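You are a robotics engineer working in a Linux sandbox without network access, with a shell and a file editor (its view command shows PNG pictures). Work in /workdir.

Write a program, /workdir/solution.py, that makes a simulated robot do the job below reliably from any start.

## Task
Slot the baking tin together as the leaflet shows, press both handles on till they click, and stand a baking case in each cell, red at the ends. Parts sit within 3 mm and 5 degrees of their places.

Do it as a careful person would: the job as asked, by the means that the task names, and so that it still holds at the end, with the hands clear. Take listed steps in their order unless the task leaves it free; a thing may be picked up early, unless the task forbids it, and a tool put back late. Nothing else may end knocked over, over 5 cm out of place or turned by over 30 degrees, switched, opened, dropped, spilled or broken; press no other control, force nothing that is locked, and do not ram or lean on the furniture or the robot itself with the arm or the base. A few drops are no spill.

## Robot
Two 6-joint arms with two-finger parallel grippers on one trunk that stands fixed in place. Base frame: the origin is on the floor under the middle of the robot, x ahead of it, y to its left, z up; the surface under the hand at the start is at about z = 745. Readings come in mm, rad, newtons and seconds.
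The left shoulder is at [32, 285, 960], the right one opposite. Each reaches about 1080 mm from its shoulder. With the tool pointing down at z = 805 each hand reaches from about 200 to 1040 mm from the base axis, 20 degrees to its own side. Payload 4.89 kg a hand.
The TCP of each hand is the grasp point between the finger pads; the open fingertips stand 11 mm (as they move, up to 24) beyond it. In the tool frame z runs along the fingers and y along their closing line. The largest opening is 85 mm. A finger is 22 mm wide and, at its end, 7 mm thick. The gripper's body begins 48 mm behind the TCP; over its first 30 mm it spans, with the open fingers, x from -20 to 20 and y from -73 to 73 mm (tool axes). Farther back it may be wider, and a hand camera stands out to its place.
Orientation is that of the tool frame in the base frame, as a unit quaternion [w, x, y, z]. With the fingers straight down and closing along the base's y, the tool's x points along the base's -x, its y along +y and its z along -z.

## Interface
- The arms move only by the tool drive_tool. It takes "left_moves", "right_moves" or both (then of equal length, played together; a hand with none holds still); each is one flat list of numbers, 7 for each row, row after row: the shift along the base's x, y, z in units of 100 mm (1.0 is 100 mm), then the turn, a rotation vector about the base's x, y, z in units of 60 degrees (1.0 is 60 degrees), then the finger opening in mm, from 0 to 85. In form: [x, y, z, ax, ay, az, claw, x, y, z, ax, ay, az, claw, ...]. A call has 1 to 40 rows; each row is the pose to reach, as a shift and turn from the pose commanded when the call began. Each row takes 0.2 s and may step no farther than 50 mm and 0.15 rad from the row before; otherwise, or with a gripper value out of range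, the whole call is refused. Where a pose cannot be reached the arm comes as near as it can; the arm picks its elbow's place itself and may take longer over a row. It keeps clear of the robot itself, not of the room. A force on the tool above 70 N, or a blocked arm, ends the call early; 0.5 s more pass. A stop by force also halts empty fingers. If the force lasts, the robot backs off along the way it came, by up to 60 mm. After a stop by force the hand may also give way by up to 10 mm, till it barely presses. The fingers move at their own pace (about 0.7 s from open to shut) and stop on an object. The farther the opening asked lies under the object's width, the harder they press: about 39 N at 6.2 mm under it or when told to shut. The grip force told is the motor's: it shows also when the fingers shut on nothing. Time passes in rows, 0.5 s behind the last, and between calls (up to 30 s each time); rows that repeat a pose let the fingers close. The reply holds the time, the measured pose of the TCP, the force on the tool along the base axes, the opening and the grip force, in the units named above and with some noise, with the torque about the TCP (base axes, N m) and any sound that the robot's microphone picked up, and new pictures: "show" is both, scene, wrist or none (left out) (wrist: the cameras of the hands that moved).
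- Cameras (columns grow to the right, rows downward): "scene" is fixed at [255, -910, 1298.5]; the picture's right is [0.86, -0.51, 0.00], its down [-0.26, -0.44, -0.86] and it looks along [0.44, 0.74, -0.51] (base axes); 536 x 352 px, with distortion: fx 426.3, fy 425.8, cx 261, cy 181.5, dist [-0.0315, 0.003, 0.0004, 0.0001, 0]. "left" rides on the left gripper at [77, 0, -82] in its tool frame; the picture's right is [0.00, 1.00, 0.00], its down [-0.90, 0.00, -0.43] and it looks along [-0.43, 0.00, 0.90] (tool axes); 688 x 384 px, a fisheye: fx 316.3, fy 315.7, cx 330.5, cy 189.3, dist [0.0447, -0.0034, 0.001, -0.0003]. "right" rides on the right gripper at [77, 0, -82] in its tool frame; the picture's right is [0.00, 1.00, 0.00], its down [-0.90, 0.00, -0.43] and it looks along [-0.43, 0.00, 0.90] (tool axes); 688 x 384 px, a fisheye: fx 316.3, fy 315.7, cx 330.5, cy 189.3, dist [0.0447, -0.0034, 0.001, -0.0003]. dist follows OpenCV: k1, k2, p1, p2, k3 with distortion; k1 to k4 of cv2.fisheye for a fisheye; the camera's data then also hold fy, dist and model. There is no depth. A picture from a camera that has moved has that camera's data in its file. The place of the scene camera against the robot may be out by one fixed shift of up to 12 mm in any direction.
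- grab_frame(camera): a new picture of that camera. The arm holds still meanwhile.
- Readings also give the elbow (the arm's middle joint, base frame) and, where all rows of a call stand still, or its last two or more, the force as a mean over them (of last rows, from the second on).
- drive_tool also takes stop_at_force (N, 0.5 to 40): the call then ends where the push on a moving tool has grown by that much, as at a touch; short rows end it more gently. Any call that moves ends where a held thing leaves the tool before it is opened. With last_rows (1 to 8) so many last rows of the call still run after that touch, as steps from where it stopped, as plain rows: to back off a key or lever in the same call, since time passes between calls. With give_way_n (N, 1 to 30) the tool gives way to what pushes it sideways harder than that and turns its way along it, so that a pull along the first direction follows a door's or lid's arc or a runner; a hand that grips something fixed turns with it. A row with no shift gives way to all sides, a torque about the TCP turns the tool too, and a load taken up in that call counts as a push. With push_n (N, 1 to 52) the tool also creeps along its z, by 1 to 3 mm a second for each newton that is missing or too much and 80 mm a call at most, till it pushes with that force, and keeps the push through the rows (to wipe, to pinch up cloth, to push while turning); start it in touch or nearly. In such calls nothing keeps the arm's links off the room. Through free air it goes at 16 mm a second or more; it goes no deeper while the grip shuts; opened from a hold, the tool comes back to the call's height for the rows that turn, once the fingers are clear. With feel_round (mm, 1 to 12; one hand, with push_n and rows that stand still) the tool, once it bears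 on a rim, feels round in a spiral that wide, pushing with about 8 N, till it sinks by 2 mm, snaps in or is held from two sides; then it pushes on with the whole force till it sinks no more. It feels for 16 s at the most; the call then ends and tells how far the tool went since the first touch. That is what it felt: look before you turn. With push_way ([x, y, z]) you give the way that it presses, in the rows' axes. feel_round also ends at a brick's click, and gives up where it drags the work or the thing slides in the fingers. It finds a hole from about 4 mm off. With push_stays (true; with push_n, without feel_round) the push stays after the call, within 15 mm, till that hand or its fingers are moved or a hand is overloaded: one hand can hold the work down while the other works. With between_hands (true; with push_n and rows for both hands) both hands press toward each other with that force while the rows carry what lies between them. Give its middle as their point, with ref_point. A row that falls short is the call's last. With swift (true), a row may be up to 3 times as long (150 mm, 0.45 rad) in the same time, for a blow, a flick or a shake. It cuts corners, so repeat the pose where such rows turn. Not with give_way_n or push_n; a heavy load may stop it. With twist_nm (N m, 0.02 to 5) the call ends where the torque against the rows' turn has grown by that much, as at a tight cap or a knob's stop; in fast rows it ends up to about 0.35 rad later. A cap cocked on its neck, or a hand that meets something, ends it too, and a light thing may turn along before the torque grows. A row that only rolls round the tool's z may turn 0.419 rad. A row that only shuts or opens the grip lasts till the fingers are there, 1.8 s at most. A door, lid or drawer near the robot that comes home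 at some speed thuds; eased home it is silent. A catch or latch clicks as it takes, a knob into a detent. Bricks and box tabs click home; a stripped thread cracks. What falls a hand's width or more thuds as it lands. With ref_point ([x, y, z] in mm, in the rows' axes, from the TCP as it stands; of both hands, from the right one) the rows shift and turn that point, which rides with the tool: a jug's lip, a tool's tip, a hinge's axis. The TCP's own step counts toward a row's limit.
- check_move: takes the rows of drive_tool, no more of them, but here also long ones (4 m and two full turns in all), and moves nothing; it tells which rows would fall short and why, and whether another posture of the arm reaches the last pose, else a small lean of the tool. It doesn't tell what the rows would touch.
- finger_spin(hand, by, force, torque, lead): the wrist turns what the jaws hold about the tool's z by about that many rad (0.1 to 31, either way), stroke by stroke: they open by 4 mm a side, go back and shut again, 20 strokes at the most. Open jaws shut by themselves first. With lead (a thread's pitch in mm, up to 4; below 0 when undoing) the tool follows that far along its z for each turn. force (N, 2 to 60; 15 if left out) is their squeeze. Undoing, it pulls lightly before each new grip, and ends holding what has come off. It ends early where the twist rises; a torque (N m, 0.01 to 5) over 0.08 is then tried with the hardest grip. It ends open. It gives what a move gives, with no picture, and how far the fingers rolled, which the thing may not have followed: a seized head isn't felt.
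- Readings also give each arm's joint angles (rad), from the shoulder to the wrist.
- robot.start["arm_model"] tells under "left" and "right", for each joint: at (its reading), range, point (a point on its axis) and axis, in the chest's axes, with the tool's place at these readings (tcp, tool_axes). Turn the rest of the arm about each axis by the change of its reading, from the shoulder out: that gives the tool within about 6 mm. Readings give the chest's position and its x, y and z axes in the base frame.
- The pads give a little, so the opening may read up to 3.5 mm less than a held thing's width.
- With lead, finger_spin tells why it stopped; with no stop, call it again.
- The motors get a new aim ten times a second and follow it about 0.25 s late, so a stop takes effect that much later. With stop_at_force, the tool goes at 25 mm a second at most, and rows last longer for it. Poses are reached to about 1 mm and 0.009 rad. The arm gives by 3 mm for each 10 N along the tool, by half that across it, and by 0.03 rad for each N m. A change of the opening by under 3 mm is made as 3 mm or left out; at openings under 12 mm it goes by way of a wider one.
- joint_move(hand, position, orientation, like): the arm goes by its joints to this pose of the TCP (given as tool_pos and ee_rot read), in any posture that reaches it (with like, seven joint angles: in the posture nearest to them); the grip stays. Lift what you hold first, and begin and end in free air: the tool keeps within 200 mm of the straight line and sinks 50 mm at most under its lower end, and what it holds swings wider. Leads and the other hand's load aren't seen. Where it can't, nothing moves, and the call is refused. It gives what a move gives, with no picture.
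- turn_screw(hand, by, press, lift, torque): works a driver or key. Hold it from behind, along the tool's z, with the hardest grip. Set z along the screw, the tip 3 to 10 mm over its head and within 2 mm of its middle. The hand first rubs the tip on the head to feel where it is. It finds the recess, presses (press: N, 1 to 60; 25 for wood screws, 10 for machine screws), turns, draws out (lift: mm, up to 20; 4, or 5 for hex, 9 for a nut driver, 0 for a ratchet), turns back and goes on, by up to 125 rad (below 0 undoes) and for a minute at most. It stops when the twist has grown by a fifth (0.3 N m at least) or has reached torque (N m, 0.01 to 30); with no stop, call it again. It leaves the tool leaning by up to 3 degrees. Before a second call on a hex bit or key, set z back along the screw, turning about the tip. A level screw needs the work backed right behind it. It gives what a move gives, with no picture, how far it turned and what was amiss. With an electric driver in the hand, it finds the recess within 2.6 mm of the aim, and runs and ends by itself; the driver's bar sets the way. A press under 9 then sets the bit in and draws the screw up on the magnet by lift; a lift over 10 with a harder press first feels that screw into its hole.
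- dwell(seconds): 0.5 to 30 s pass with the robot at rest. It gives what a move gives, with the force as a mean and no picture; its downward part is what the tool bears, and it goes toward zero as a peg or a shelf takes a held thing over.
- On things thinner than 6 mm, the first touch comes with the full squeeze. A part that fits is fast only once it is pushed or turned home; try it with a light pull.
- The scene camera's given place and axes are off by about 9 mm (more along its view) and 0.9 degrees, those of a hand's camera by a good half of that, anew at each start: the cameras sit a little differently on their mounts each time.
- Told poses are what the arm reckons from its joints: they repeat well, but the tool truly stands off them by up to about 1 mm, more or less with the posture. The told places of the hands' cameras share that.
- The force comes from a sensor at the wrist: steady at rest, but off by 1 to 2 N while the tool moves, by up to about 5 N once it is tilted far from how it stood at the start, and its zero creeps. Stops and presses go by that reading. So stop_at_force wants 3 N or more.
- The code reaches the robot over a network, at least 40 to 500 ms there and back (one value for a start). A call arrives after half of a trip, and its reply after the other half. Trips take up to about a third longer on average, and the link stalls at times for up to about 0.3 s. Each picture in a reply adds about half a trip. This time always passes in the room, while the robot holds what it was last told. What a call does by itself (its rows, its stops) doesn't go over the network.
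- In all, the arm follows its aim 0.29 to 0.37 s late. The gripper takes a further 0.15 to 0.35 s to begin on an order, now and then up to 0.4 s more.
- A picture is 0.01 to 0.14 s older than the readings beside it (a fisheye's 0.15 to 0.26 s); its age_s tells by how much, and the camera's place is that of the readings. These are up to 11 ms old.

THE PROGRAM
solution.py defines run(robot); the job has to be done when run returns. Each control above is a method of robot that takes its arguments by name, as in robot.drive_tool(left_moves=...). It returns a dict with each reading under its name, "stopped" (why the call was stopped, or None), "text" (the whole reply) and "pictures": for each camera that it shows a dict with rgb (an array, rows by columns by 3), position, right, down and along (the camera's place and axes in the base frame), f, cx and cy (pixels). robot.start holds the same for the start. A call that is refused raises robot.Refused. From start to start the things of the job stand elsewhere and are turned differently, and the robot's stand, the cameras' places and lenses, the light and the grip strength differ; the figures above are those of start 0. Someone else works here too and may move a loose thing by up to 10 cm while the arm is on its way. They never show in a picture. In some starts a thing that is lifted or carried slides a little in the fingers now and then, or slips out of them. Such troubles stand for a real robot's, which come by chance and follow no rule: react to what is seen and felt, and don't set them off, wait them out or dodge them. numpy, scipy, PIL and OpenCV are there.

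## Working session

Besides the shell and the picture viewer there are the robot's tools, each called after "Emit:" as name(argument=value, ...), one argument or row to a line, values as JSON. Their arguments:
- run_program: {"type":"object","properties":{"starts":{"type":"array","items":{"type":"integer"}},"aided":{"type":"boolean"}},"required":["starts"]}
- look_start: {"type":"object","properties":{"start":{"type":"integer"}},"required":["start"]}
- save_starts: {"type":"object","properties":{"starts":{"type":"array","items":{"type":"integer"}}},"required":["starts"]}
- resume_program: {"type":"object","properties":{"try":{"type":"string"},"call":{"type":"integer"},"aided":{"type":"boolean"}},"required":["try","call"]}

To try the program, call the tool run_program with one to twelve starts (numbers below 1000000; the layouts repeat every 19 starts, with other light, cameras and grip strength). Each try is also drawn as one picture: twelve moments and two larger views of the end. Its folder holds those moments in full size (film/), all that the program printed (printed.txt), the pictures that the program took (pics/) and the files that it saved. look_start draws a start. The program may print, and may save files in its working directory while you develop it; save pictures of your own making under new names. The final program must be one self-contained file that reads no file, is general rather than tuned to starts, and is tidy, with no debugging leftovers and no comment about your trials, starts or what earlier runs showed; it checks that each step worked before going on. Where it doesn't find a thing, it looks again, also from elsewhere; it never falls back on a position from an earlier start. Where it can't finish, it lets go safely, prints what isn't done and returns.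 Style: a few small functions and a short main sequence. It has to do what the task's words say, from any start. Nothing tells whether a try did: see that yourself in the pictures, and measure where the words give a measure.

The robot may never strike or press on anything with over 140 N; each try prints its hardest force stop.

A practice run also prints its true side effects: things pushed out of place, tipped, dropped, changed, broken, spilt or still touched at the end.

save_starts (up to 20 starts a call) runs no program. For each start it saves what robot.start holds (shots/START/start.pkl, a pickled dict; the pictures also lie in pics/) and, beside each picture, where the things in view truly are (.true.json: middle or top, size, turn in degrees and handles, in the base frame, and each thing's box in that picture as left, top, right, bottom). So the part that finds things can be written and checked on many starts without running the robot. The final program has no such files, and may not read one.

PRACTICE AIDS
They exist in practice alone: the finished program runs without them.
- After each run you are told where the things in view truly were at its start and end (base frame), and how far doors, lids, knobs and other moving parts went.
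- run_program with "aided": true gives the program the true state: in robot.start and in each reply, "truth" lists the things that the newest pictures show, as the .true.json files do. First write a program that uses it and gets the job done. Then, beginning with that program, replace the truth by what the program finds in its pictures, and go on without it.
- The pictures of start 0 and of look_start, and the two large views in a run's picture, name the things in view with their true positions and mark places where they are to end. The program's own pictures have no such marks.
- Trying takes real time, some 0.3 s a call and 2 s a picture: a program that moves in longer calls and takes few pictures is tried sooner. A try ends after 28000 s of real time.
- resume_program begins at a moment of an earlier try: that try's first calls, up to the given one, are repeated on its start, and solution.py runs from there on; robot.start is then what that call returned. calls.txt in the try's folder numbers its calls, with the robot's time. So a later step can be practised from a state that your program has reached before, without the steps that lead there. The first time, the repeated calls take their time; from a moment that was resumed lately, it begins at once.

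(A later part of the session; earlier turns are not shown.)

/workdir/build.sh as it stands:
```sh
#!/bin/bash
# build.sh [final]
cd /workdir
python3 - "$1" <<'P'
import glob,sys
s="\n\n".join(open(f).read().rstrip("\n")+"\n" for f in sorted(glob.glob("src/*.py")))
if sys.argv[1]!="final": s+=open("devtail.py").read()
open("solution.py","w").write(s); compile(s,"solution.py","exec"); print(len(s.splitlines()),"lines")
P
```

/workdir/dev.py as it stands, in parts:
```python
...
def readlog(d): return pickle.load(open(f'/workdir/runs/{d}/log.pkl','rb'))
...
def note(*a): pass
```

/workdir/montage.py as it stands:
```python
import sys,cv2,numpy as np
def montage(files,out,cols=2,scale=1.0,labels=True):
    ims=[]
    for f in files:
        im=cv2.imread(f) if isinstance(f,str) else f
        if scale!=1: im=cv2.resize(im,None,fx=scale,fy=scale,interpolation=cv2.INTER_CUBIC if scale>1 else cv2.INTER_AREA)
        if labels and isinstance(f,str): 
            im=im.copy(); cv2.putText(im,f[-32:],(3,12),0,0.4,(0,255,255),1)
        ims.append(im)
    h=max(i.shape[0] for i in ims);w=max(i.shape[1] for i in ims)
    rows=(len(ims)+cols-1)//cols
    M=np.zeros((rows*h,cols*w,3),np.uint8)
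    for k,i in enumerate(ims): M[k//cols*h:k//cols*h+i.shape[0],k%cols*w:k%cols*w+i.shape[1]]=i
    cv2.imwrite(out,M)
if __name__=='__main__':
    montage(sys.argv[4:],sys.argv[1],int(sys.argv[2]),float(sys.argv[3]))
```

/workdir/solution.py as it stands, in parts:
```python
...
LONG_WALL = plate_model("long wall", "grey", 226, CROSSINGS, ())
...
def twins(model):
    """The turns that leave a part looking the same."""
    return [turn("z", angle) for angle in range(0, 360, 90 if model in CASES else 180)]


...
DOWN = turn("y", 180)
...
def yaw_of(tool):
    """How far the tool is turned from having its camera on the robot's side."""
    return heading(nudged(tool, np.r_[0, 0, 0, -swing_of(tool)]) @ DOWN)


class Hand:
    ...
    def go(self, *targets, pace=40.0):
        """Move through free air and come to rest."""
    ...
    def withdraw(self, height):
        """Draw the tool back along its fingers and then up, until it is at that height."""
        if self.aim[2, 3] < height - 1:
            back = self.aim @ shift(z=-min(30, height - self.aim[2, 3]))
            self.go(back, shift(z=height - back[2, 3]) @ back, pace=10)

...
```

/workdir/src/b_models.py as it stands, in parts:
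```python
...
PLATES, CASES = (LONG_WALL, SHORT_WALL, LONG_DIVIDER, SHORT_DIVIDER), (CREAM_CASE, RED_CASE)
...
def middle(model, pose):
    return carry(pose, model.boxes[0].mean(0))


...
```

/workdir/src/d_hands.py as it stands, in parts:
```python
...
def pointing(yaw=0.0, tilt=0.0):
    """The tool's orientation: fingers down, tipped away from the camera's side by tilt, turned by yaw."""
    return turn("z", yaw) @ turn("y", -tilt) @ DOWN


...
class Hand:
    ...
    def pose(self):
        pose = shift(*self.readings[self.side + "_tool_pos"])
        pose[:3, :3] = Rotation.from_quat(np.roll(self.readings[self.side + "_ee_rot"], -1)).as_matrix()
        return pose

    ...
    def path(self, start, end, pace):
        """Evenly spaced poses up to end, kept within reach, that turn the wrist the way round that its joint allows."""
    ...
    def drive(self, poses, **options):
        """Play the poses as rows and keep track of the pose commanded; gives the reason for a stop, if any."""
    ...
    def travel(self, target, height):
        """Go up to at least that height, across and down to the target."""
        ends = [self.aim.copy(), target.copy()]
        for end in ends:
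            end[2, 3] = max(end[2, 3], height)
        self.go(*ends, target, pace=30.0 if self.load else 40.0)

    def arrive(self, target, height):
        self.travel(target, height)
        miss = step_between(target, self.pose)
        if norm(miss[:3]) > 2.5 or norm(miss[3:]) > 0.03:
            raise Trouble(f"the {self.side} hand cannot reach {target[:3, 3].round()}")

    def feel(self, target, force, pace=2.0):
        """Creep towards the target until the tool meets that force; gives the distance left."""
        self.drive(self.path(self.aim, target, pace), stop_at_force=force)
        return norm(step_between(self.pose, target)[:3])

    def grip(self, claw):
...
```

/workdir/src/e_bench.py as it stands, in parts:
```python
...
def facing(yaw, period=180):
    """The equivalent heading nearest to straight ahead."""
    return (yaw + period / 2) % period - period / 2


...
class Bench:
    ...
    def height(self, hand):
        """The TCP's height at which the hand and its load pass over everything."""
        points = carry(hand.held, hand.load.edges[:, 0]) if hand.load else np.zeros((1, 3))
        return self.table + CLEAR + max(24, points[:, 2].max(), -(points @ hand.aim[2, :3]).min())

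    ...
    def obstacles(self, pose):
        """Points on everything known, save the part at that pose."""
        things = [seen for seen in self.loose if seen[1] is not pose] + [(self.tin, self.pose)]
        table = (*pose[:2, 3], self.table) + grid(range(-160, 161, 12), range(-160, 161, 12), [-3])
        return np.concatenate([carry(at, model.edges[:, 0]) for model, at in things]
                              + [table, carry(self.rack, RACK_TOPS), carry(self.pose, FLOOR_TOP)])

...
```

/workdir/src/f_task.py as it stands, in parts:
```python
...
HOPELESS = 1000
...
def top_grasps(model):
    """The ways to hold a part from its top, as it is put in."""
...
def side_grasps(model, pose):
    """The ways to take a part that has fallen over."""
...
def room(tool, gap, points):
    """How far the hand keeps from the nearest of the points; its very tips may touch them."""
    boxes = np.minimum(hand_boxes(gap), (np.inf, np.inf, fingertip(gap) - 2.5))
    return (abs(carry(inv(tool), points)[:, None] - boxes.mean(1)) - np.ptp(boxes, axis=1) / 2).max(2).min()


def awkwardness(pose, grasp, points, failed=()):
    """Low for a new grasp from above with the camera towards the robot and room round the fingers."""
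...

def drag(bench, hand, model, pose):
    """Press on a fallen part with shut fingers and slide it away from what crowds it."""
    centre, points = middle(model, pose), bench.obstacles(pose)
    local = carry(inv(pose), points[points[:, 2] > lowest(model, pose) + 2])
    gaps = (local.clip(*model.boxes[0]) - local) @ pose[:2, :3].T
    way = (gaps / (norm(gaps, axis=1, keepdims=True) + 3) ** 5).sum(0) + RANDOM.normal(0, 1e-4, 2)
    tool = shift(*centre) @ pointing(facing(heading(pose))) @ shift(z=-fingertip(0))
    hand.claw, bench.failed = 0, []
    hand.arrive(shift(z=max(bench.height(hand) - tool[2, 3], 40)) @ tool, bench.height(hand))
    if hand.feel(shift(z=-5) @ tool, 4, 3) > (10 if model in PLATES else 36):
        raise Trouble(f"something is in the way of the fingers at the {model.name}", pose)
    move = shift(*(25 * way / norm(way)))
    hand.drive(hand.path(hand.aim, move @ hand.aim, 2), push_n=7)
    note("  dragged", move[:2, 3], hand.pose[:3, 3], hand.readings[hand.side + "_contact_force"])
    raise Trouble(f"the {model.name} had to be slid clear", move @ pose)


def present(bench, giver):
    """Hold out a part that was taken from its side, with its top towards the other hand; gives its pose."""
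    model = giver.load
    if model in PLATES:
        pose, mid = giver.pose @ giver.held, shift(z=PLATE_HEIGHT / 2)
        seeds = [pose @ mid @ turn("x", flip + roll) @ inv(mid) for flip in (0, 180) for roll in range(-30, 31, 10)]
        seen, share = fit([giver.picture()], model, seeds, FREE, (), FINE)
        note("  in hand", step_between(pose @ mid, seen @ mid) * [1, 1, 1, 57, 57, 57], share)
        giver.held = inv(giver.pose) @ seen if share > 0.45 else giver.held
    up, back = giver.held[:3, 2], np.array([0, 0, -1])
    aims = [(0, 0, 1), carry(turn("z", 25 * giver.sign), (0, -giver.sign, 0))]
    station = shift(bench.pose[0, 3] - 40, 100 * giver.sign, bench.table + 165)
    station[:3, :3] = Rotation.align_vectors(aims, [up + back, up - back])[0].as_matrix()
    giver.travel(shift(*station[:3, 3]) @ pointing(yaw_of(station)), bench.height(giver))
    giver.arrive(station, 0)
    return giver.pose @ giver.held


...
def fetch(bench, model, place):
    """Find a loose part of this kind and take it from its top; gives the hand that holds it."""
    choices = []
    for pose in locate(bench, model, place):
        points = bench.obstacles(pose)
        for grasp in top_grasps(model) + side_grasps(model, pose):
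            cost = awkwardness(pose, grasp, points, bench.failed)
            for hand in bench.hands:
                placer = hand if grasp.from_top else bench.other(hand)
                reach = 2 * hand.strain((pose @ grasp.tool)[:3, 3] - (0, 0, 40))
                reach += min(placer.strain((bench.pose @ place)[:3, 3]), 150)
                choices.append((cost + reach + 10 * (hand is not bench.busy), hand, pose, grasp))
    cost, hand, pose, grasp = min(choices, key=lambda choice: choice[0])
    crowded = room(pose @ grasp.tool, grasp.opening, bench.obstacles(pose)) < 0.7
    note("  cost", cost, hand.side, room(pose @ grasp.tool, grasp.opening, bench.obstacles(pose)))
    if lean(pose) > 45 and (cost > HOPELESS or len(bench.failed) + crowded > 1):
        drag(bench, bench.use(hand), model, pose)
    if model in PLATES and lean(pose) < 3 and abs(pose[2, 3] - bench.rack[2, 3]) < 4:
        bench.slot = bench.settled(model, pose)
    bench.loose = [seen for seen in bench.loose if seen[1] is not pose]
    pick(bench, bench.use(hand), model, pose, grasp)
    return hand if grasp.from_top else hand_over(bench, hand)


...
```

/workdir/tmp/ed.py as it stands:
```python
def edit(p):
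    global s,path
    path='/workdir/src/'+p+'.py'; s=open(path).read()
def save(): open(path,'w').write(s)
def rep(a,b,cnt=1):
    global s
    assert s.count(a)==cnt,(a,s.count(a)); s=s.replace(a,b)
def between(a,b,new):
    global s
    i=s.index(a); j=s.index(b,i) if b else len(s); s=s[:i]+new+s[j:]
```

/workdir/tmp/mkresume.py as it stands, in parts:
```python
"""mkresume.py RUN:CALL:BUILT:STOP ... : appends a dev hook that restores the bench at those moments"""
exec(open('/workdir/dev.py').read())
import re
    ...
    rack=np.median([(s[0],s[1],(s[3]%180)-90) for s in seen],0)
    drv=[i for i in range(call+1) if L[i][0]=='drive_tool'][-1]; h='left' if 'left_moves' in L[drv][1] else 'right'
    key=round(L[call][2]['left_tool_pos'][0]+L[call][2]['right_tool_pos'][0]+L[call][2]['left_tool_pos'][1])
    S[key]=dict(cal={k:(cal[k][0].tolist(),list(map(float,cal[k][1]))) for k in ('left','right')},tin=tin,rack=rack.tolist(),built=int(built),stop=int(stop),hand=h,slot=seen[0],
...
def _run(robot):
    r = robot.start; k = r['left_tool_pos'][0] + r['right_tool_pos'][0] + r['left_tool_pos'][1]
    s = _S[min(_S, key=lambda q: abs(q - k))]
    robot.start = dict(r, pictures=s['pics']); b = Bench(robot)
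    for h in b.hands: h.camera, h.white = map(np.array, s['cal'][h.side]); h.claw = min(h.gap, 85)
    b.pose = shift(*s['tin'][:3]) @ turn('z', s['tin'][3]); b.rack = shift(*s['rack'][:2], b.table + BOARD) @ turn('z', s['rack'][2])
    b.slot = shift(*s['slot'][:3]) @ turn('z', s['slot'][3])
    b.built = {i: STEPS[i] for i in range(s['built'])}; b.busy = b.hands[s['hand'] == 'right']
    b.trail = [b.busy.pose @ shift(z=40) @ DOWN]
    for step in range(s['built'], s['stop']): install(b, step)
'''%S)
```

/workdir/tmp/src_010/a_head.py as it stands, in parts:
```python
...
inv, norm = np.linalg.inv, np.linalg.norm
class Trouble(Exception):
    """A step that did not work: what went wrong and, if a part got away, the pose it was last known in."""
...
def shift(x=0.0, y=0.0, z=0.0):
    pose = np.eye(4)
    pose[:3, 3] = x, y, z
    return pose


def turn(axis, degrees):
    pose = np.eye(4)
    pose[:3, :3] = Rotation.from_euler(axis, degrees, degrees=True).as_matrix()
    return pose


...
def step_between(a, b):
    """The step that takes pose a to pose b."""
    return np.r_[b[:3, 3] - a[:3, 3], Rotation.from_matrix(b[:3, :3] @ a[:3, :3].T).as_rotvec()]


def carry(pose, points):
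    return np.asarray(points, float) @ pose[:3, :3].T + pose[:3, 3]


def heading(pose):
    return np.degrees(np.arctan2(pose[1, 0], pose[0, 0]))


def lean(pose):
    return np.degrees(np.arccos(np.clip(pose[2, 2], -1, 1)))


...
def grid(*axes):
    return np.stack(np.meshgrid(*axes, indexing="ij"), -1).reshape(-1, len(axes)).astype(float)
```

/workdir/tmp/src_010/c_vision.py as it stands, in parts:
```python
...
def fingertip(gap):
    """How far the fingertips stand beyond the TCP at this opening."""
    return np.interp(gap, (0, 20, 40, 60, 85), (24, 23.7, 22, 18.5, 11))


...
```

View /workdir/runs/013_start0/film.png

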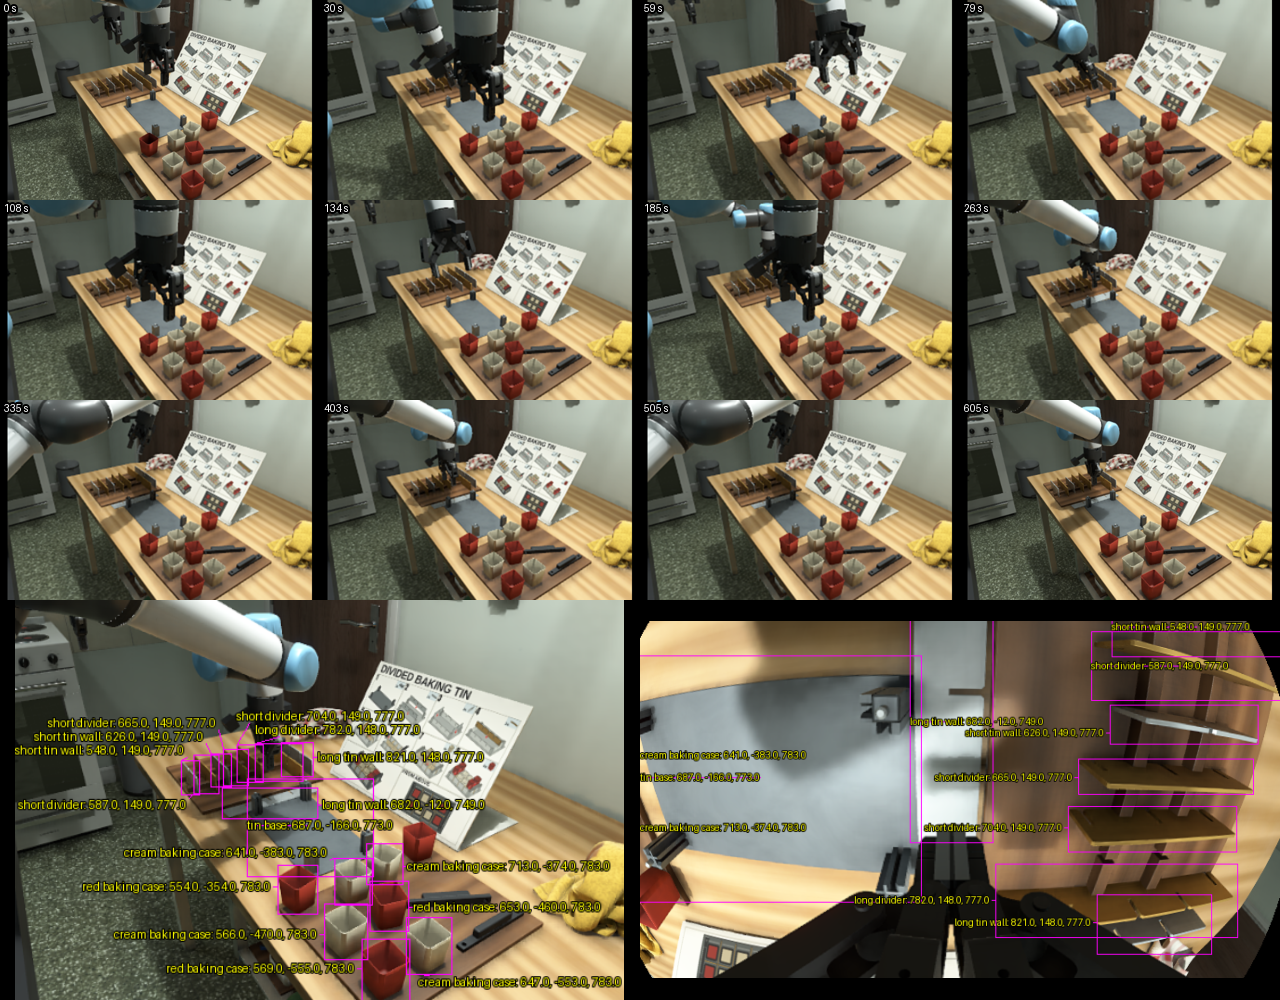

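```bash
cd /workdir; cat tmp/ed.py; cat > tmp/m1.py <<'E'
exec(open('/workdir/dev.py').read())
import glob
# how far the pose at rest is from the tracked aim is not logged; use the pose just after the push call
L=readlog('013_start0')
for i in (29,30,31,32,33):
    n,kw,r=L[i]
    if n=='drive_tool':
        m=np.reshape(kw['right_moves'],(-1,7)) if 'right_moves' in kw else None
        print(i,{k:v for k,v in kw.items() if 'moves' not in k}, None if m is None else m[-1]*[100,100,100,60,60,60,1], r['right_tool_pos'], r['right_contact_force'], r['stopped'], r['text'][:300].replace('\n',' | '))
E
python3 tmp/m1.py
```

```text
def edit(p):
    global s,path
    path='/workdir/src/'+p+'.py'; s=open(path).read()
def save(): open(path,'w').write(s)
def rep(a,b,cnt=1):
    global s
    assert s.count(a)==cnt,(a,s.count(a)); s=s.replace(a,b)
def between(a,b,new):
    global s
    i=s.index(a); j=s.index(b,i) if b else len(s); s=s[:i]+new+s[j:]
29 {} [  7.32 -43.08 -89.94  -3.59  -4.05  78.17   0.  ] [682.1, -15.7, 856.3] [-0.6, -0.4, 0.6] None time: 308.3 | left_tool_pos: [429.5, 559.9, 1039.7] | left_ee_rot: [0.002, -0.003, 1.0, -0.001] | left_contact_force: [0.3, 0.1, -0.3] | left_mean force: [0.32, -0.04, -0.19] | left_wrist_torque: [0.0, 0.06, -0.02] | left_finger_gap: 0.0 | left_gripper_force: 31.2 | left_joint angles: [-0.71, -0.264, 0.0, 2.063, 1.
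30 {'stop_at_force': 4} [ -0.08  -0.07 -88.72  -0.    -0.     0.03   0.  ] [681.9, -16.2, 774.9] [-1.3, 0.4, 1.2] stopped in row 30 (right hand): the force on the tool changed by as much as was asked; the commanded pose now lies on the row's line, as far along as the tool got time: 315.1 | left_tool_pos: [429.6, 559.9, 1039.7] | left_ee_rot: [0.002, -0.003, 1.0, -0.001] | left_contact_force: [0.1, 0.0, -0.2] | left_wrist_torque: [0.01, 0.02, -0.01] | left_finger_gap: 0.0 | left_gripper_force: 31.5 | left_joint angles: [-0.71, -0.264, 0.0, 2.063, 1.801, 1.566, -0.705] | left_elbow: [-18.
31 {'push_n': 7} [-3.41 24.77  0.   -0.   -0.    0.    0.  ] [679.2, 6.3, 773.4] [-1.2, -7.7, 8.1] None time: 318.6 | left_tool_pos: [429.4, 559.7, 1039.9] | left_ee_rot: [0.002, -0.003, 1.0, -0.001] | left_contact_force: [0.3, 0.1, -0.3] | left_wrist_torque: [0.0, 0.06, -0.02] | left_finger_gap: 0.0 | left_gripper_force: 31.7 | left_joint angles: [-0.71, -0.264, 0.0, 2.063, 1.801, 1.566, -0.705] | left_elbow: [-18.9
32 {} [ 0.   0.  81.9 -0.  -0.   0.   0. ] [678.1, 8.7, 852.4] [-0.6, 0.5, 0.1] None time: 321.8 | left_tool_pos: [429.5, 559.8, 1039.7] | left_ee_rot: [0.002, -0.003, 1.0, -0.001] | left_contact_force: [0.4, 0.0, -0.1] | left_mean force: [0.17, 0.08, -0.17] | left_wrist_torque: [0.02, 0.07, -0.01] | left_finger_gap: 0.0 | left_gripper_force: 31.4 | left_joint angles: [-0.71, -0.264, 0.0, 2.063, 1.
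33 {} [-110.48    0.86   81.46   -0.25  -15.      1.94   85.  ] [567.9, 9.7, 933.8] [0.2, -0.5, 0.5] None time: 325.7 | left_tool_pos: [429.6, 559.9, 1039.7] | left_ee_rot: [0.002, -0.003, 1.0, -0.001] | left_contact_force: [0.1, -0.1, -0.3] | left_mean force: [0.01, -0.02, -0.39] | left_wrist_torque: [0.04, 0.02, -0.02] | left_finger_gap: 0.0 | left_gripper_force: 30.9 | left_joint angles: [-0.71, -0.264, 0.0, 2.063, 
```

```bash
cd /workdir; cat > tmp/e40.py <<'E'
exec(open('/workdir/tmp/ed.py').read())
edit('d_hands')
between("    def arrive(","    def feel(",'''    def arrive(self, target, height):
        """Travel to the target and make sure of being there."""
        for over in (height, 0):
            self.travel(target, over)
            miss = step_between(target, self.pose)
            if norm(miss[:3]) < 2 and norm(miss[3:]) < 0.03:
                return
            self.aim = self.pose
        raise Trouble(f"the {self.side} hand cannot reach {target[:3, 3].round()}")

''')
save()
edit('f_task')
between("def drag(","def present(",'''def best_slide(model, pose, points):
    """The level move of a fallen part that runs into least and leaves it easiest to take."""
    solid = np.concatenate([points - (0, 0, depth) for depth in (2, 4.5, 7)])
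    grasps, (low, high) = top_grasps(model) + side_grasps(model, pose), model.boxes[0]

    def cost(move):
        local = np.concatenate([carry(inv(shift(*way) @ pose), solid) for way in np.linspace(move / 8, move, 8)])
        hits = ((local > low) & (local < high)).all(1).sum()
        return hits + norm(move) / 10 + min(awkwardness(shift(*move) @ pose, grasp, points) for grasp in grasps)

    moves = [turn("z", heading(pose) + angle)[:3, 0] * far for far, angle in grid((25, 80), range(0, 360, 45))]
    note("  slides", np.round([cost(move) for move in moves]))
    return shift(*min(moves, key=cost))


def drag(bench, hand, model, pose):
    """Press on a fallen part with shut fingers and slide it away from what crowds it."""
    move = best_slide(model, pose, bench.obstacles(pose))
    tool = shift(*middle(model, pose)) @ pointing(facing(heading(pose))) @ shift(z=-fingertip(0))
    hand.claw, bench.failed = 0, []
    hand.arrive(shift(z=max(bench.height(hand) - tool[2, 3], 40)) @ tool, bench.height(hand))
    if hand.feel(shift(z=-5) @ tool, 4, 3) > (10 if model in PLATES else 36):
        raise Trouble(f"something is in the way of the fingers at the {model.name}", pose)
    hand.drive(hand.path(hand.aim, move @ hand.aim, 2.5), push_n=7)
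    hand.aim = hand.pose
    note("  dragged", move[:2, 3], hand.pose[:3, 3], hand.readings[hand.side + "_contact_force"])
    raise Trouble(f"the {model.name} had to be slid clear", move @ pose)


''')
rep('''    crowded = room(pose @ grasp.tool, grasp.opening, bench.obstacles(pose)) < 0.7
    note("  cost", cost, hand.side, room(pose @ grasp.tool, grasp.opening, bench.obstacles(pose)))
    if lean(pose) > 45 and (cost > HOPELESS or len(bench.failed) + crowded > 1):
''','''    space = room(pose @ grasp.tool, grasp.opening, bench.obstacles(pose))
    note("  cost", cost, hand.side, space)
    if lean(pose) > 45 and (cost > HOPELESS or space < -1.5 or len(bench.failed) + (space < 0.7) > 1):
''')
save()
E
python3 tmp/e40.py; ./build.sh; python3 tmp/mkresume.py 010_start0:78:0:1
```

```text
1376 lines
010_start0:78:0:1 1073 drive_tool [667.5, -74.6, 880.3]
```

Emit:
resume_program(
  try="010_start0",
  call=78,
  aided=true,
)

```text
start 0: the program ran to its end; ended at 513 s after 78 calls; force stops 0; side effects: tin side0 on the floor; picture: runs/014_start0/film.png
truly, at the start (base frame, mm): tin base middle [687.0, -166.0, 773.0], turned -92.0 degrees; long tin wall middle [743.0, 145.0, 777.0], turned -90.0 degrees; long tin wall middle [821.0, 145.0, 777.0], turned -90.0 degrees; short tin wall middle [548.0, 145.0, 777.0], turned -90.0 degrees; short tin wall middle [626.0, 145.0, 777.0], turned -90.0 degrees; long divider middle [782.0, 145.0, 777.0], turned -90.0 degrees; short divider middle [587.0, 145.0, 777.0], turned -90.0 degrees; short divider middle [665.0, 145.0, 777.0], turned -90.0 degrees; short divider middle [704.0, 145.0, 777.0], turned -90.0 degrees; red baking case middle [554.0, -354.0, 783.0], turned 13.0 degrees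; red baking case middle [653.0, -460.0, 783.0], turned 74.0 degrees; cream baking case middle [566.0, -470.0, 783.0], turned -85.0 degrees; cream baking case middle [641.0, -383.0, 783.0], turned -91.0 degrees; cream baking case middle [647.0, -553.0, 783.0], turned -88.0 degrees; cream baking case middle [713.0, -374.0, 783.0], turned -161.0 degrees; red baking case middle [569.0, -555.0, 783.0], turned -91.0 degrees
truly, at the end (base frame, mm): tin base middle [687.0, -166.0, 773.0], turned -92.0 degrees; long tin wall middle [430.0, 560.0, 22.0], turned 0.0 degrees; long tin wall middle [625.0, -165.0, 771.0], turned 88.0 degrees; short tin wall middle [548.0, 145.0, 777.0], turned -90.0 degrees; short tin wall middle [626.0, 145.0, 777.0], turned -90.0 degrees; long divider middle [782.0, 145.0, 777.0], turned -90.0 degrees; short divider middle [587.0, 145.0, 777.0], turned -90.0 degrees; short divider middle [665.0, 145.0, 777.0], turned -90.0 degrees; short divider middle [704.0, 145.0, 777.0], turned -90.0 degrees; red baking case middle [554.0, -354.0, 783.0], turned 13.0 degrees; red baking case middle [653.0, -460.0, 783.0], turned 74.0 degrees; cream baking case middle [566.0, -470.0, 783.0], turned -85.0 degrees; cream baking case middle [641.0, -383.0, 783.0], turned -91.0 degrees; cream baking case middle [647.0, -553.0, 783.0], turned -88.0 degrees; cream baking case middle [713.0, -374.0, 783.0], turned -161.0 degrees; red baking case middle [569.0, -555.0, 783.0], turned -91.0 degrees
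calls 78 real 662 cpu 228
```

```bash
cd /workdir; cat runs/014_start0/notes.txt | cut -c1-220 | head -90; cat runs/014_start0/printed.txt
```

```text
  0 long wall [  0. -62.   4.] 200.1
 12   trail (619.6 -210.4 840.5 y89.2 l0.4) 0.09
 12   fallen (479.5 -171.0 742.4 y-89.8 l77.0) [ 458.04 -171.1   747.35] 0.55 0.7 168.42
 12   fallen (829.1 -189.5 807.1 y-98.6 l134.0) [ 843.98 -195.01  791.86] 0.51 0.73 220.76
 12   fallen (731.4 -212.4 831.3 y145.1 l74.4) [ 721.46 -231.13  837.24] 0.3 0.75 101.98
 12   fallen (686.1 -341.5 748.6 y1.8 l96.4) [ 686.76 -363.38  746.09] 0.46 0.23 172.25
 20   trail (631.1 -213.9 832.7 y83.3 l0.4) 0.07
 20   fallen (479.4 -200.5 742.8 y-89.7 l76.6) [ 458.04 -200.62  747.95] 0.55 0.74 165.35
 20   fallen (605.5 -145.7 740.8 y88.6 l77.9) [ 627.01 -146.13  745.43] 0.15 0.99 57.21
 20   fallen (596.8 -41.9 797.2 y-43.5 l114.7) [614.19 -32.06 788.05] 0.37 0.27 171.41
 20   fallen (686.1 -147.8 857.3 y54.6 l111.2) [ 701.08 -161.88  849.3 ] 0.2 0.66 88.02
 28   trail (633.3 -205.4 843.2 y86.7 l0.4) 0.1
 28   fallen (479.3 -99.4 743.1 y90.1 l69.9) [458.63 -99.45 750.65] 0.56 0.71 194.7
 28   fallen (668.6 -193.6 777.6 y98.5 l158.9) [ 668.28 -185.69  757.1 ] 0.04 0.99 48.21
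 28   fallen (604.9 -170.2 741.0 y88.1 l90.2) [ 626.87 -170.97  740.97] 0.22 0.99 32.44
 28   fallen (626.9 -155.9 781.0 y-99.7 l175.6) [ 626.2  -157.44  759.03] 0.04 0.98 45.87
 52   seen long divider (783.6 146.2 753.0 y90.0 l0.0) 0.77
 52   seen long wall (822.4 146.1 753.3 y90.0 l0.0) 0.74
 52   seen short divider (665.5 145.4 757.3 y-89.8 l0.0) 0.8
 52   seen short divider (704.6 145.9 756.7 y-90.1 l0.0) 0.73
 52   seen short wall (626.9 145.8 756.4 y90.2 l0.0) 0.63
 52   seen short wall (548.5 145.3 755.5 y-89.8 l0.0) 0.68
 52   seen short wall (708.0 127.6 756.2 y-89.9 l90.0) 0.51
 52   seen long wall (880.5 -72.1 750.7 y92.5 l90.0) 0.65
 52   seen short divider (587.7 144.2 758.2 y-90.0 l0.0) 0.58
 52   seen short wall (664.4 119.4 745.3 y90.0 l90.0) 0.44
 52   seen long wall (883.1 -268.4 755.4 y91.2 l90.0) 0.6
 52   seen short wall (745.7 -481.4 762.3 y-26.1 l0.0) 0.61
 52   seen short wall (740.2 -339.4 749.7 y2.2 l90.0) 0.42
 58   close long wall (821.5 145.4 755.5 y90.1 l0.0) 0.67
 58   cost 4.49 left 12.56
 60   pick (821.5 145.4 754.8 y90.1 l0.0) again (821.7 145.3 754.8 y90.1 l0.0) 0.75 top [-0.    0.   47.95] -90
 64   grip 0.22 2.8 34.6 [-0.3, 0.3, -0.3]
 67   tin (687.2 -165.7 744.8 y-91.6 l0.0) 0.79
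 69   dipped 0.33 [-0.1, 0.3, -0.9]
 70   level [-0.3, 1.1, -1.5] [0.14, 0.02, -0.04]
 71   lowered 2.41 [ 0.07 -0.36  2.4 ] [0.0, 0.2, -0.4]
 72   pushed 2.41 [ 0.17 -0.36  2.4 ] [-0.6, 0.4, 0.6]
 73   let go 16.8 0.0
 78   seated [ 1.36  0.16 -0.35  0.    0.    0.14] 0.76 0.72
calls 78 real 662 cpu 228
```

View /workdir/runs/014_start0/film.png

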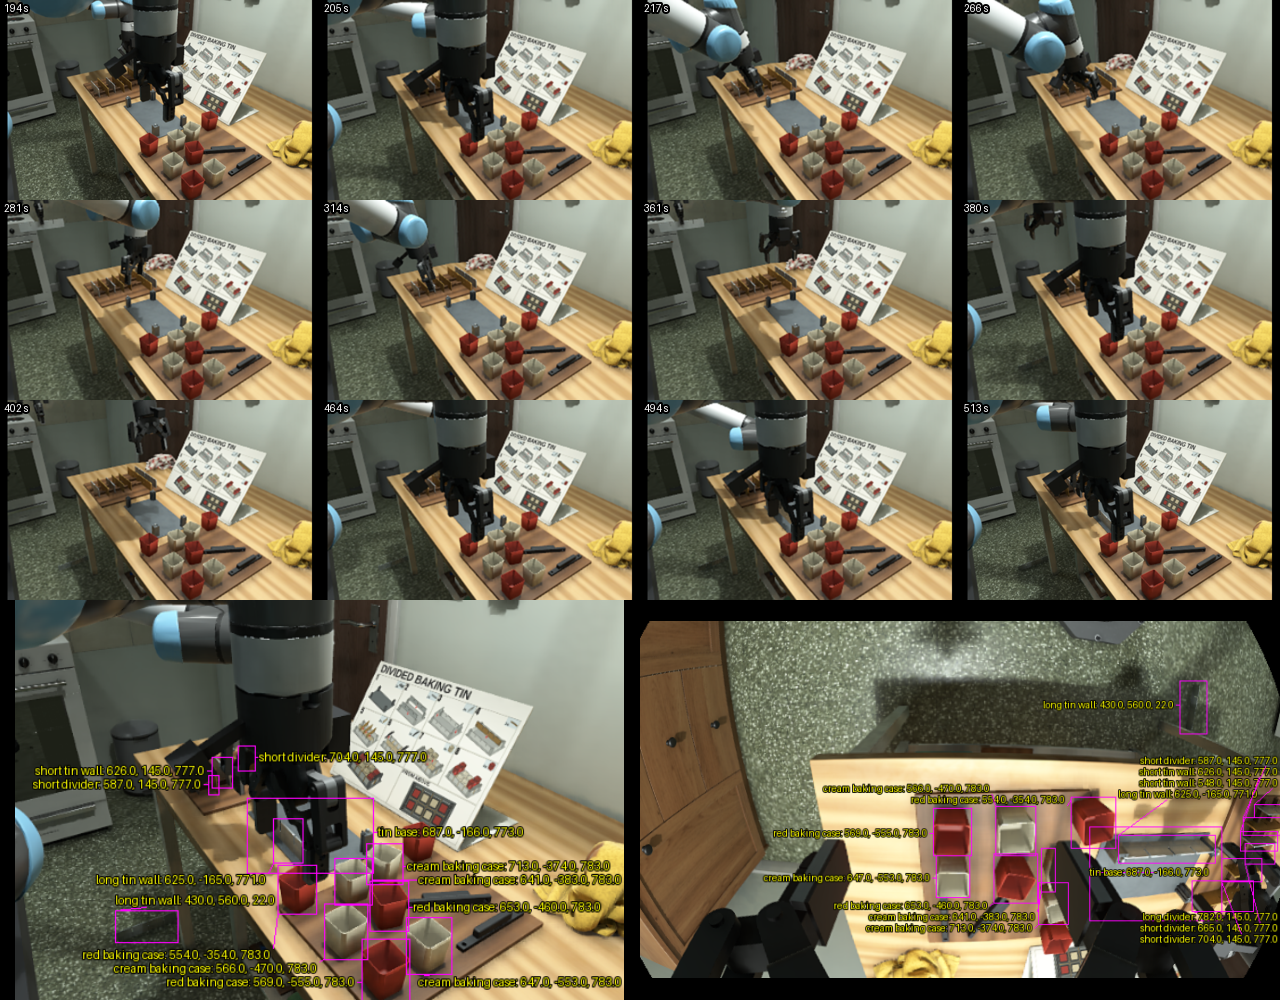

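```bash
cd /workdir; cat > tmp/m1.py <<'E'
exec(open('/workdir/dev.py').read())
for run in ('013_start0','014_start0'):
    L=readlog(run)
    for i in (0,1,2,3):
        r=L[i][2]; print(run,i,r['time'],r['left_tool_pos'],r['left_finger_gap'],r['left_gripper_force'],r.get('stopped'))
L=readlog('010_start0')
for i in range(74,81):
    r=L[i][2]; print(i,L[i][0],r.get('time'),r.get('left_tool_pos'),r.get('left_finger_gap'),r.get('stopped'))
E
python3 tmp/m1.py; cat tmp/hook_force.py
```

```text
013_start0 0 197.8 [667.6, -74.5, 880.4] 0.0 31.5 stopped in row 16 (left hand): the held thing left the tool; the commanded pose is now the measured one
013_start0 1 200.0 [667.6, -74.3, 880.4] 0.0 31.5 None
013_start0 2 202.3 [667.6, -74.3, 880.3] 0.0 31.0 None
013_start0 3 204.3 [667.7, -74.5, 940.4] 0.0 31.6 None
014_start0 0 200.1 [623.5, -203.2, 880.3] 2.8 34.0 None
014_start0 1 202.4 [623.6, -203.1, 880.3] 2.8 34.1 None
014_start0 2 204.7 [623.5, -203.2, 880.3] 2.8 33.9 None
014_start0 3 206.8 [624.6, -202.8, 940.0] 2.8 15.4 None
74 drive_tool 185.0 [743.7, 144.9, 842.6] 20.8 None
75 drive_tool 188.7 [743.7, 144.9, 802.2] 20.8 None
76 drive_tool 190.8 [743.6, 144.9, 802.4] 2.8 None
77 drive_tool 193.9 [743.8, 145.3, 880.1] 2.8 None
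78 drive_tool 197.8 [667.5, -74.6, 880.3] 0.0 stopped in row 16 (left hand): the held thing left the tool; the commanded pose is now the measured one
79 drive_tool 199.8 [667.3, -74.5, 940.5] 0.0 None
80 drive_tool 204.5 [479.8, 519.9, 1040.3] 0.0 None

# ---- DEV: practise recovery by opening the fingers somewhere along a carry
_watch = Bench.watch_tin
_DROP = {}
def _watch_tin(self, hand, stand):
    if not _DROP:
        _DROP['rng'] = np.random.default_rng(int(abs(hand.robot.start['right_tool_pos'][0] * 10 + hand.robot.start['pictures']['left']['f'] * 1000)) + SALT)
        _DROP['steps'] = set(PICK(_DROP['rng']))
        note('FORCED STEPS', sorted(_DROP['steps']))
    step = len(self.built)
    if step in _DROP['steps']:
        _DROP['steps'].discard(step)
        rows = hand.path(hand.aim, self.pose @ stand, 30)
        cut = int(_DROP['rng'].uniform(0.05, 1.25) * len(rows))
        rows = (rows + rows[-1:] * 12)[:cut + 3]
        vals = [float(v) for i, p in enumerate(rows) for v in (*(step_between(hand.aim, p) / np.repeat((100, np.pi / 3), 3)), hand.claw if i < cut else hand.gap + 8)]
        hand.readings.update(hand.robot.drive_tool(**{hand.side + '_moves': vals[:280]}))
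        hand.aim, hand.load = hand.pose, None
        raise Trouble('FORCED drop', hand.pose @ hand.held)
    _watch(self, hand, stand)
Bench.watch_tin = _watch_tin
```

```bash
cd /workdir; ./build.sh; python3 tmp/mkresume.py 010_start0:76:0:1; python3 - <<'E'
s=open('/workdir/solution.py').read()
old="    b.trail = [b.busy.pose @ shift(z=40) @ DOWN]\n"
new='''    h = b.busy; h.claw = 0; h.load = LONG_WALL
    h.held = inv(h.pose) @ shift(*h.pose[:2, 3], 755) @ turn('z', 90)
    try:
        h.withdraw(890)
        spot = shift(682, 6.5, 748) @ turn('x', 25)
        tool = min((spot @ t @ inv(h.held) for t in twins(LONG_WALL)), key=lambda t: abs(yaw_of(t)))
        h.arrive(shift(z=70) @ tool, 890); h.go(tool, pace=6)
        h.load = None; h.claw = 20; h.drive([h.aim] * 4); h.go(h.aim @ shift(z=-60), pace=10)
        b.trail = [spot]
    except Trouble as t:
        note(t.args[0]); b.trail = list(t.args[1:])
'''
assert old in s
open('/workdir/solution.py','w').write(s.replace(old,new))
E
```

```text
1376 lines
010_start0:76:0:1 1368 drive_tool [743.6, 144.9, 802.4]
```

Emit:
resume_program(
  try="010_start0",
  call=76,
  aided=true,
)

```text
start 0: the program ran to its end; ended at 818 s after 171 calls; force stops 0; side effects: tin comb is still touched; picture: runs/015_start0/film.png
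truly, at the start (base frame, mm): tin base middle [687.0, -166.0, 773.0], turned -92.0 degrees; long tin wall middle [743.0, 145.0, 777.0], turned -90.0 degrees; long tin wall middle [821.0, 145.0, 777.0], turned -90.0 degrees; short tin wall middle [548.0, 145.0, 777.0], turned -90.0 degrees; short tin wall middle [626.0, 145.0, 777.0], turned -90.0 degrees; long divider middle [782.0, 145.0, 777.0], turned -90.0 degrees; short divider middle [587.0, 145.0, 777.0], turned -90.0 degrees; short divider middle [665.0, 145.0, 777.0], turned -90.0 degrees; short divider middle [704.0, 145.0, 777.0], turned -90.0 degrees; red baking case middle [554.0, -354.0, 783.0], turned 13.0 degrees; red baking case middle [653.0, -460.0, 783.0], turned 74.0 degrees; cream baking case middle [566.0, -470.0, 783.0], turned -85.0 degrees; cream baking case middle [641.0, -383.0, 783.0], turned -91.0 degrees; cream baking case middle [647.0, -553.0, 783.0], turned -88.0 degrees; cream baking case middle [713.0, -374.0, 783.0], turned -161.0 degrees; red baking case middle [569.0, -555.0, 783.0], turned -91.0 degrees
truly, at the end (base frame, mm): tin base middle [680.0, -166.0, 773.0], turned -89.0 degrees; long tin wall middle [555.0, -14.0, 749.0], turned 1.0 degrees; long tin wall middle [821.0, 145.0, 777.0], turned -90.0 degrees; short tin wall middle [548.0, 145.0, 777.0], turned -90.0 degrees; short tin wall middle [626.0, 145.0, 777.0], turned -90.0 degrees; long divider middle [782.0, 145.0, 777.0], turned -90.0 degrees; short divider middle [587.0, 145.0, 777.0], turned -90.0 degrees; short divider middle [665.0, 145.0, 777.0], turned -90.0 degrees; short divider middle [704.0, 145.0, 777.0], turned -90.0 degrees; red baking case middle [554.0, -354.0, 783.0], turned 13.0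 degrees; red baking case middle [653.0, -460.0, 783.0], turned 74.0 degrees; cream baking case middle [566.0, -470.0, 783.0], turned -85.0 degrees; cream baking case middle [641.0, -383.0, 783.0], turned -91.0 degrees; cream baking case middle [647.0, -553.0, 783.0], turned -88.0 degrees; cream baking case middle [713.0, -374.0, 783.0], turned -161.0 degrees; red baking case middle [569.0, -555.0, 783.0], turned -91.0 degrees
something is in the way of the fingers at the long wall
the long wall had to be slid clear
something is in the way of the fingers at the long wall
something is in the way of the fingers at the long wall
the long wall had to be slid clear
something is in the way of the fingers at the long wall
something is in the way of the fingers at the long wall
the long wall had to be slid clear
something is in the way of the fingers at the long wall
something is in the way of the fingers at the long wall
the long wall had to be slid clear
something is in the way of the fingers at the long wall
                          ~~~~~~~^^^^^^^^^
  File "solution.py", line 1325, in install
    raise Trouble(f"the {model.name} could not be put in")
<run_path>.Trouble: the long wall could not be put in

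calls 171 real 831 cpu 220
```

```bash
cd /workdir; cat runs/015_start0/notes.txt | cut -c1-220 | head -100
```

```text
  5 long wall [  0. -62.   4.] 207.4
 16   trail (683.1 10.3 746.2 y1.3 l22.7) 0.33
 16   fallen (681.7 9.9 750.9 y-0.2 l90.6) [681.61 -12.07 750.7 ] 0.75 0.98 9.28
 16   fallen (831.0 -56.7 817.2 y56.9 l121.0) [840.25 -73.19 805.88] 0.46 0.75 173.2
 16   fallen (783.0 145.6 798.7 y90.5 l98.7) [804.72 145.8  795.34] 0.51 0.46 192.72
 16   fallen (484.8 27.5 752.6 y-87.0 l89.7) [462.87  26.32 752.69] 0.42 0.76 221.06
 16   cost 103.77 left -0.95
 18   pick (681.7 9.9 750.9 y-0.2 l90.6) again (681.6 9.7 750.9 y-0.2 l90.6) 0.88 side [-12.78  20.44  21.94] 0
 21 TROUBLE something is in the way of the fingers at the long wall [669.  -13.  775.4]
 21 long wall [  0. -62.   4.] 276.7
 30   trail (686.2 9.0 752.3 y0.9 l25.0) 0.33
 30   trail (678.2 9.9 751.4 y-0.2 l90.6) 0.58
 30   cost 93.27 left -0.45
 30   slides [  96. 1403. 1887. 1351.   45.  218.  321.  217.  102. 3709. 4273. 2899.   38.  434.  395.  525.]
 33   dragged [-80.     0.26] [599.3 -11.8 773.8] [2.9, 0.7, 7.3]
 33 TROUBLE the long wall had to be slid clear [599.3 -11.8 773.8]
 33 long wall [  0. -62.   4.] 345.4
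 42   trail (674.8 9.5 748.7 y0.4 l90.6) 0.61
 42   trail (616.6 9.0 749.5 y0.5 l90.6) 0.77
 42   fallen (616.4 9.0 747.0 y0.6 l85.8) [616.65 -12.97 748.65] 0.83 0.98 18.55
 42   fallen (602.3 -144.4 746.9 y90.4 l86.8) [ 624.25 -144.22  748.1 ] 0.4 0.99 134.95
 42   fallen (479.6 39.8 742.4 y-89.9 l75.3) [458.33  39.79 747.97] 0.53 0.73 149.03
 42   fallen (797.7 -38.8 829.2 y142.9 l110.1) [805.15 -19.56 821.62] 0.44 0.85 207.16
 42   cost 38.71 left 8.02
 44   pick (616.4 9.0 747.0 y0.6 l85.8) again (616.6 9.4 747.0 y0.6 l85.8) 0.88 side [-76.46  18.82  23.44] 1
 48 TROUBLE something is in the way of the fingers at the long wall [541.  -13.7 775.5]
 48 long wall [  0. -62.   4.] 413.1
 57   trail (616.5 8.9 746.8 y0.5 l84.9) 0.84
 57   trail (616.6 8.9 747.1 y0.6 l85.8) 0.84
 57   cost 41.26 left 8.02
 59   pick (616.6 8.9 747.1 y0.6 l85.8) again (616.3 8.9 747.1 y0.6 l85.8) 0.85 side [-89.21  18.82  23.44] 1
 62 TROUBLE something is in the way of the fingers at the long wall [527.1 -14.7 775.6]
 62 long wall [  0. -62.   4.] 452.1
 71   trail (613.0 8.8 747.3 y0.5 l85.8) 0.66
 71   cost 43.81 left 8.19
 71   slides [  44.  729.  993.  619.   34.  160.  232.  187.  150. 2842. 2622. 1668.   34.  526.  727. 1073.]
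 74   dragged [-25.    -0.23] [589.8 -13.1 774.1] [3.0, 0.3, 6.5]
 74 TROUBLE the long wall had to be slid clear [589.8 -13.1 774.1]
 74 long wall [  0. -62.   4.] 510.5
 83   trail (596.1 8.4 746.8 y0.8 l85.8) 0.86
 83   trail (596.1 8.4 746.8 y0.8 l85.8) 0.86
 83   cost 33.62 left 7.86
 85   pick (596.1 8.4 746.8 y0.8 l85.8) again (596.3 8.5 746.8 y0.9 l85.8) 0.9 side [-50.96  18.82  23.44] 1
 89 TROUBLE something is in the way of the fingers at the long wall [545.8 -14.4 775.6]
 89 long wall [  0. -62.   4.] 552.2
 98   trail (595.8 8.8 749.3 y0.8 l89.0) 0.77
 98   cost 32.83 left 10.49
100   pick (595.8 8.8 749.3 y0.8 l89.0) again (596.1 8.7 749.3 y0.8 l89.0) 0.89 side [-63.77  20.11  22.36] 1
103 TROUBLE something is in the way of the fingers at the long wall [533.1 -14.9 775.5]
103 long wall [  0. -62.   4.] 590.1
112   trail (596.0 8.6 747.1 y0.8 l85.8) 0.83
112   cost 38.72 left 8.1
112   slides [  41.  661.  872.  548.   31.  158.  247.  163.  149. 2522. 2348. 1426.   34.  502.  716. 1020.]
115   dragged [-25.    -0.35] [572.8 -13.8 774.2] [2.8, 0.5, 7.4]
115 TROUBLE the long wall had to be slid clear [572.8 -13.8 774.2]
115 long wall [  0. -62.   4.] 647.2
124   trail (575.6 8.3 748.7 y0.9 l89.0) 0.8
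124   trail (575.5 8.2 747.1 y0.9 l85.8) 0.86
124   cost 28.53 left 7.0
126   pick (575.5 8.2 747.1 y0.9 l85.8) again (575.6 8.3 747.1 y1.0 l85.8) 0.91 side [-25.46  18.82  23.44] 1
130 TROUBLE something is in the way of the fingers at the long wall [550.7 -14.  775.5]
130 long wall [  0. -62.   4.] 687.2
139   trail (575.7 8.3 746.8 y1.0 l85.8) 0.83
139   cost 31.08 left 7.87
141   pick (575.7 8.3 746.8 y1.0 l85.8) again (575.5 8.3 746.8 y1.0 l85.8) 0.88 side [-38.21  18.82  23.44] 1
144 TROUBLE something is in the way of the fingers at the long wall [537.5 -14.4 775.7]
144 long wall [  0. -62.   4.] 724.5
153   trail (575.5 8.2 747.0 y1.0 l85.8) 0.86
153   cost 33.63 left 8.04
153   slides [  36.  571.  740.  458.   28.  147.  253.  157.   67. 2231. 2002. 1146.   34.  428.  667.  903.]
156   dragged [-25.    -0.42] [552.1 -14.  774.1] [2.6, 0.4, 7.2]
156 TROUBLE the long wall had to be slid clear [552.1 -14.  774.1]
156 long wall [  0. -62.   4.] 777.1
165   trail (554.2 8.2 747.2 y1.0 l85.8) 0.86
165   trail (554.2 8.2 747.2 y1.0 l85.8) 0.86
165   cost 25.98 left 8.26
167   pick (554.2 8.2 747.2 y1.0 l85.8) again (554.5 8.3 747.2 y1.0 l85.8) 0.88 side [-12.71  18.82  23.44] 1
171 TROUBLE something is in the way of the fingers at the long wall [542.9 -14.  775.5]
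171 Traceback (most recent call last):
  File "solution.py", line 1370, in run
    _run(_Spy(robot))
    ~~~~^^^^^^^^^^^^^
  File "solution.py", line 1398, in _run
    for step in range(s['built'], s['stop']): install(b, step)
                                              ~~~~~~~^^^^^^^^^
  File "solution.py", line 1325, in install
    raise Trouble(f"the {model.name} could not be put in")
<run_path>.Trouble: the long wall could not be put in
```

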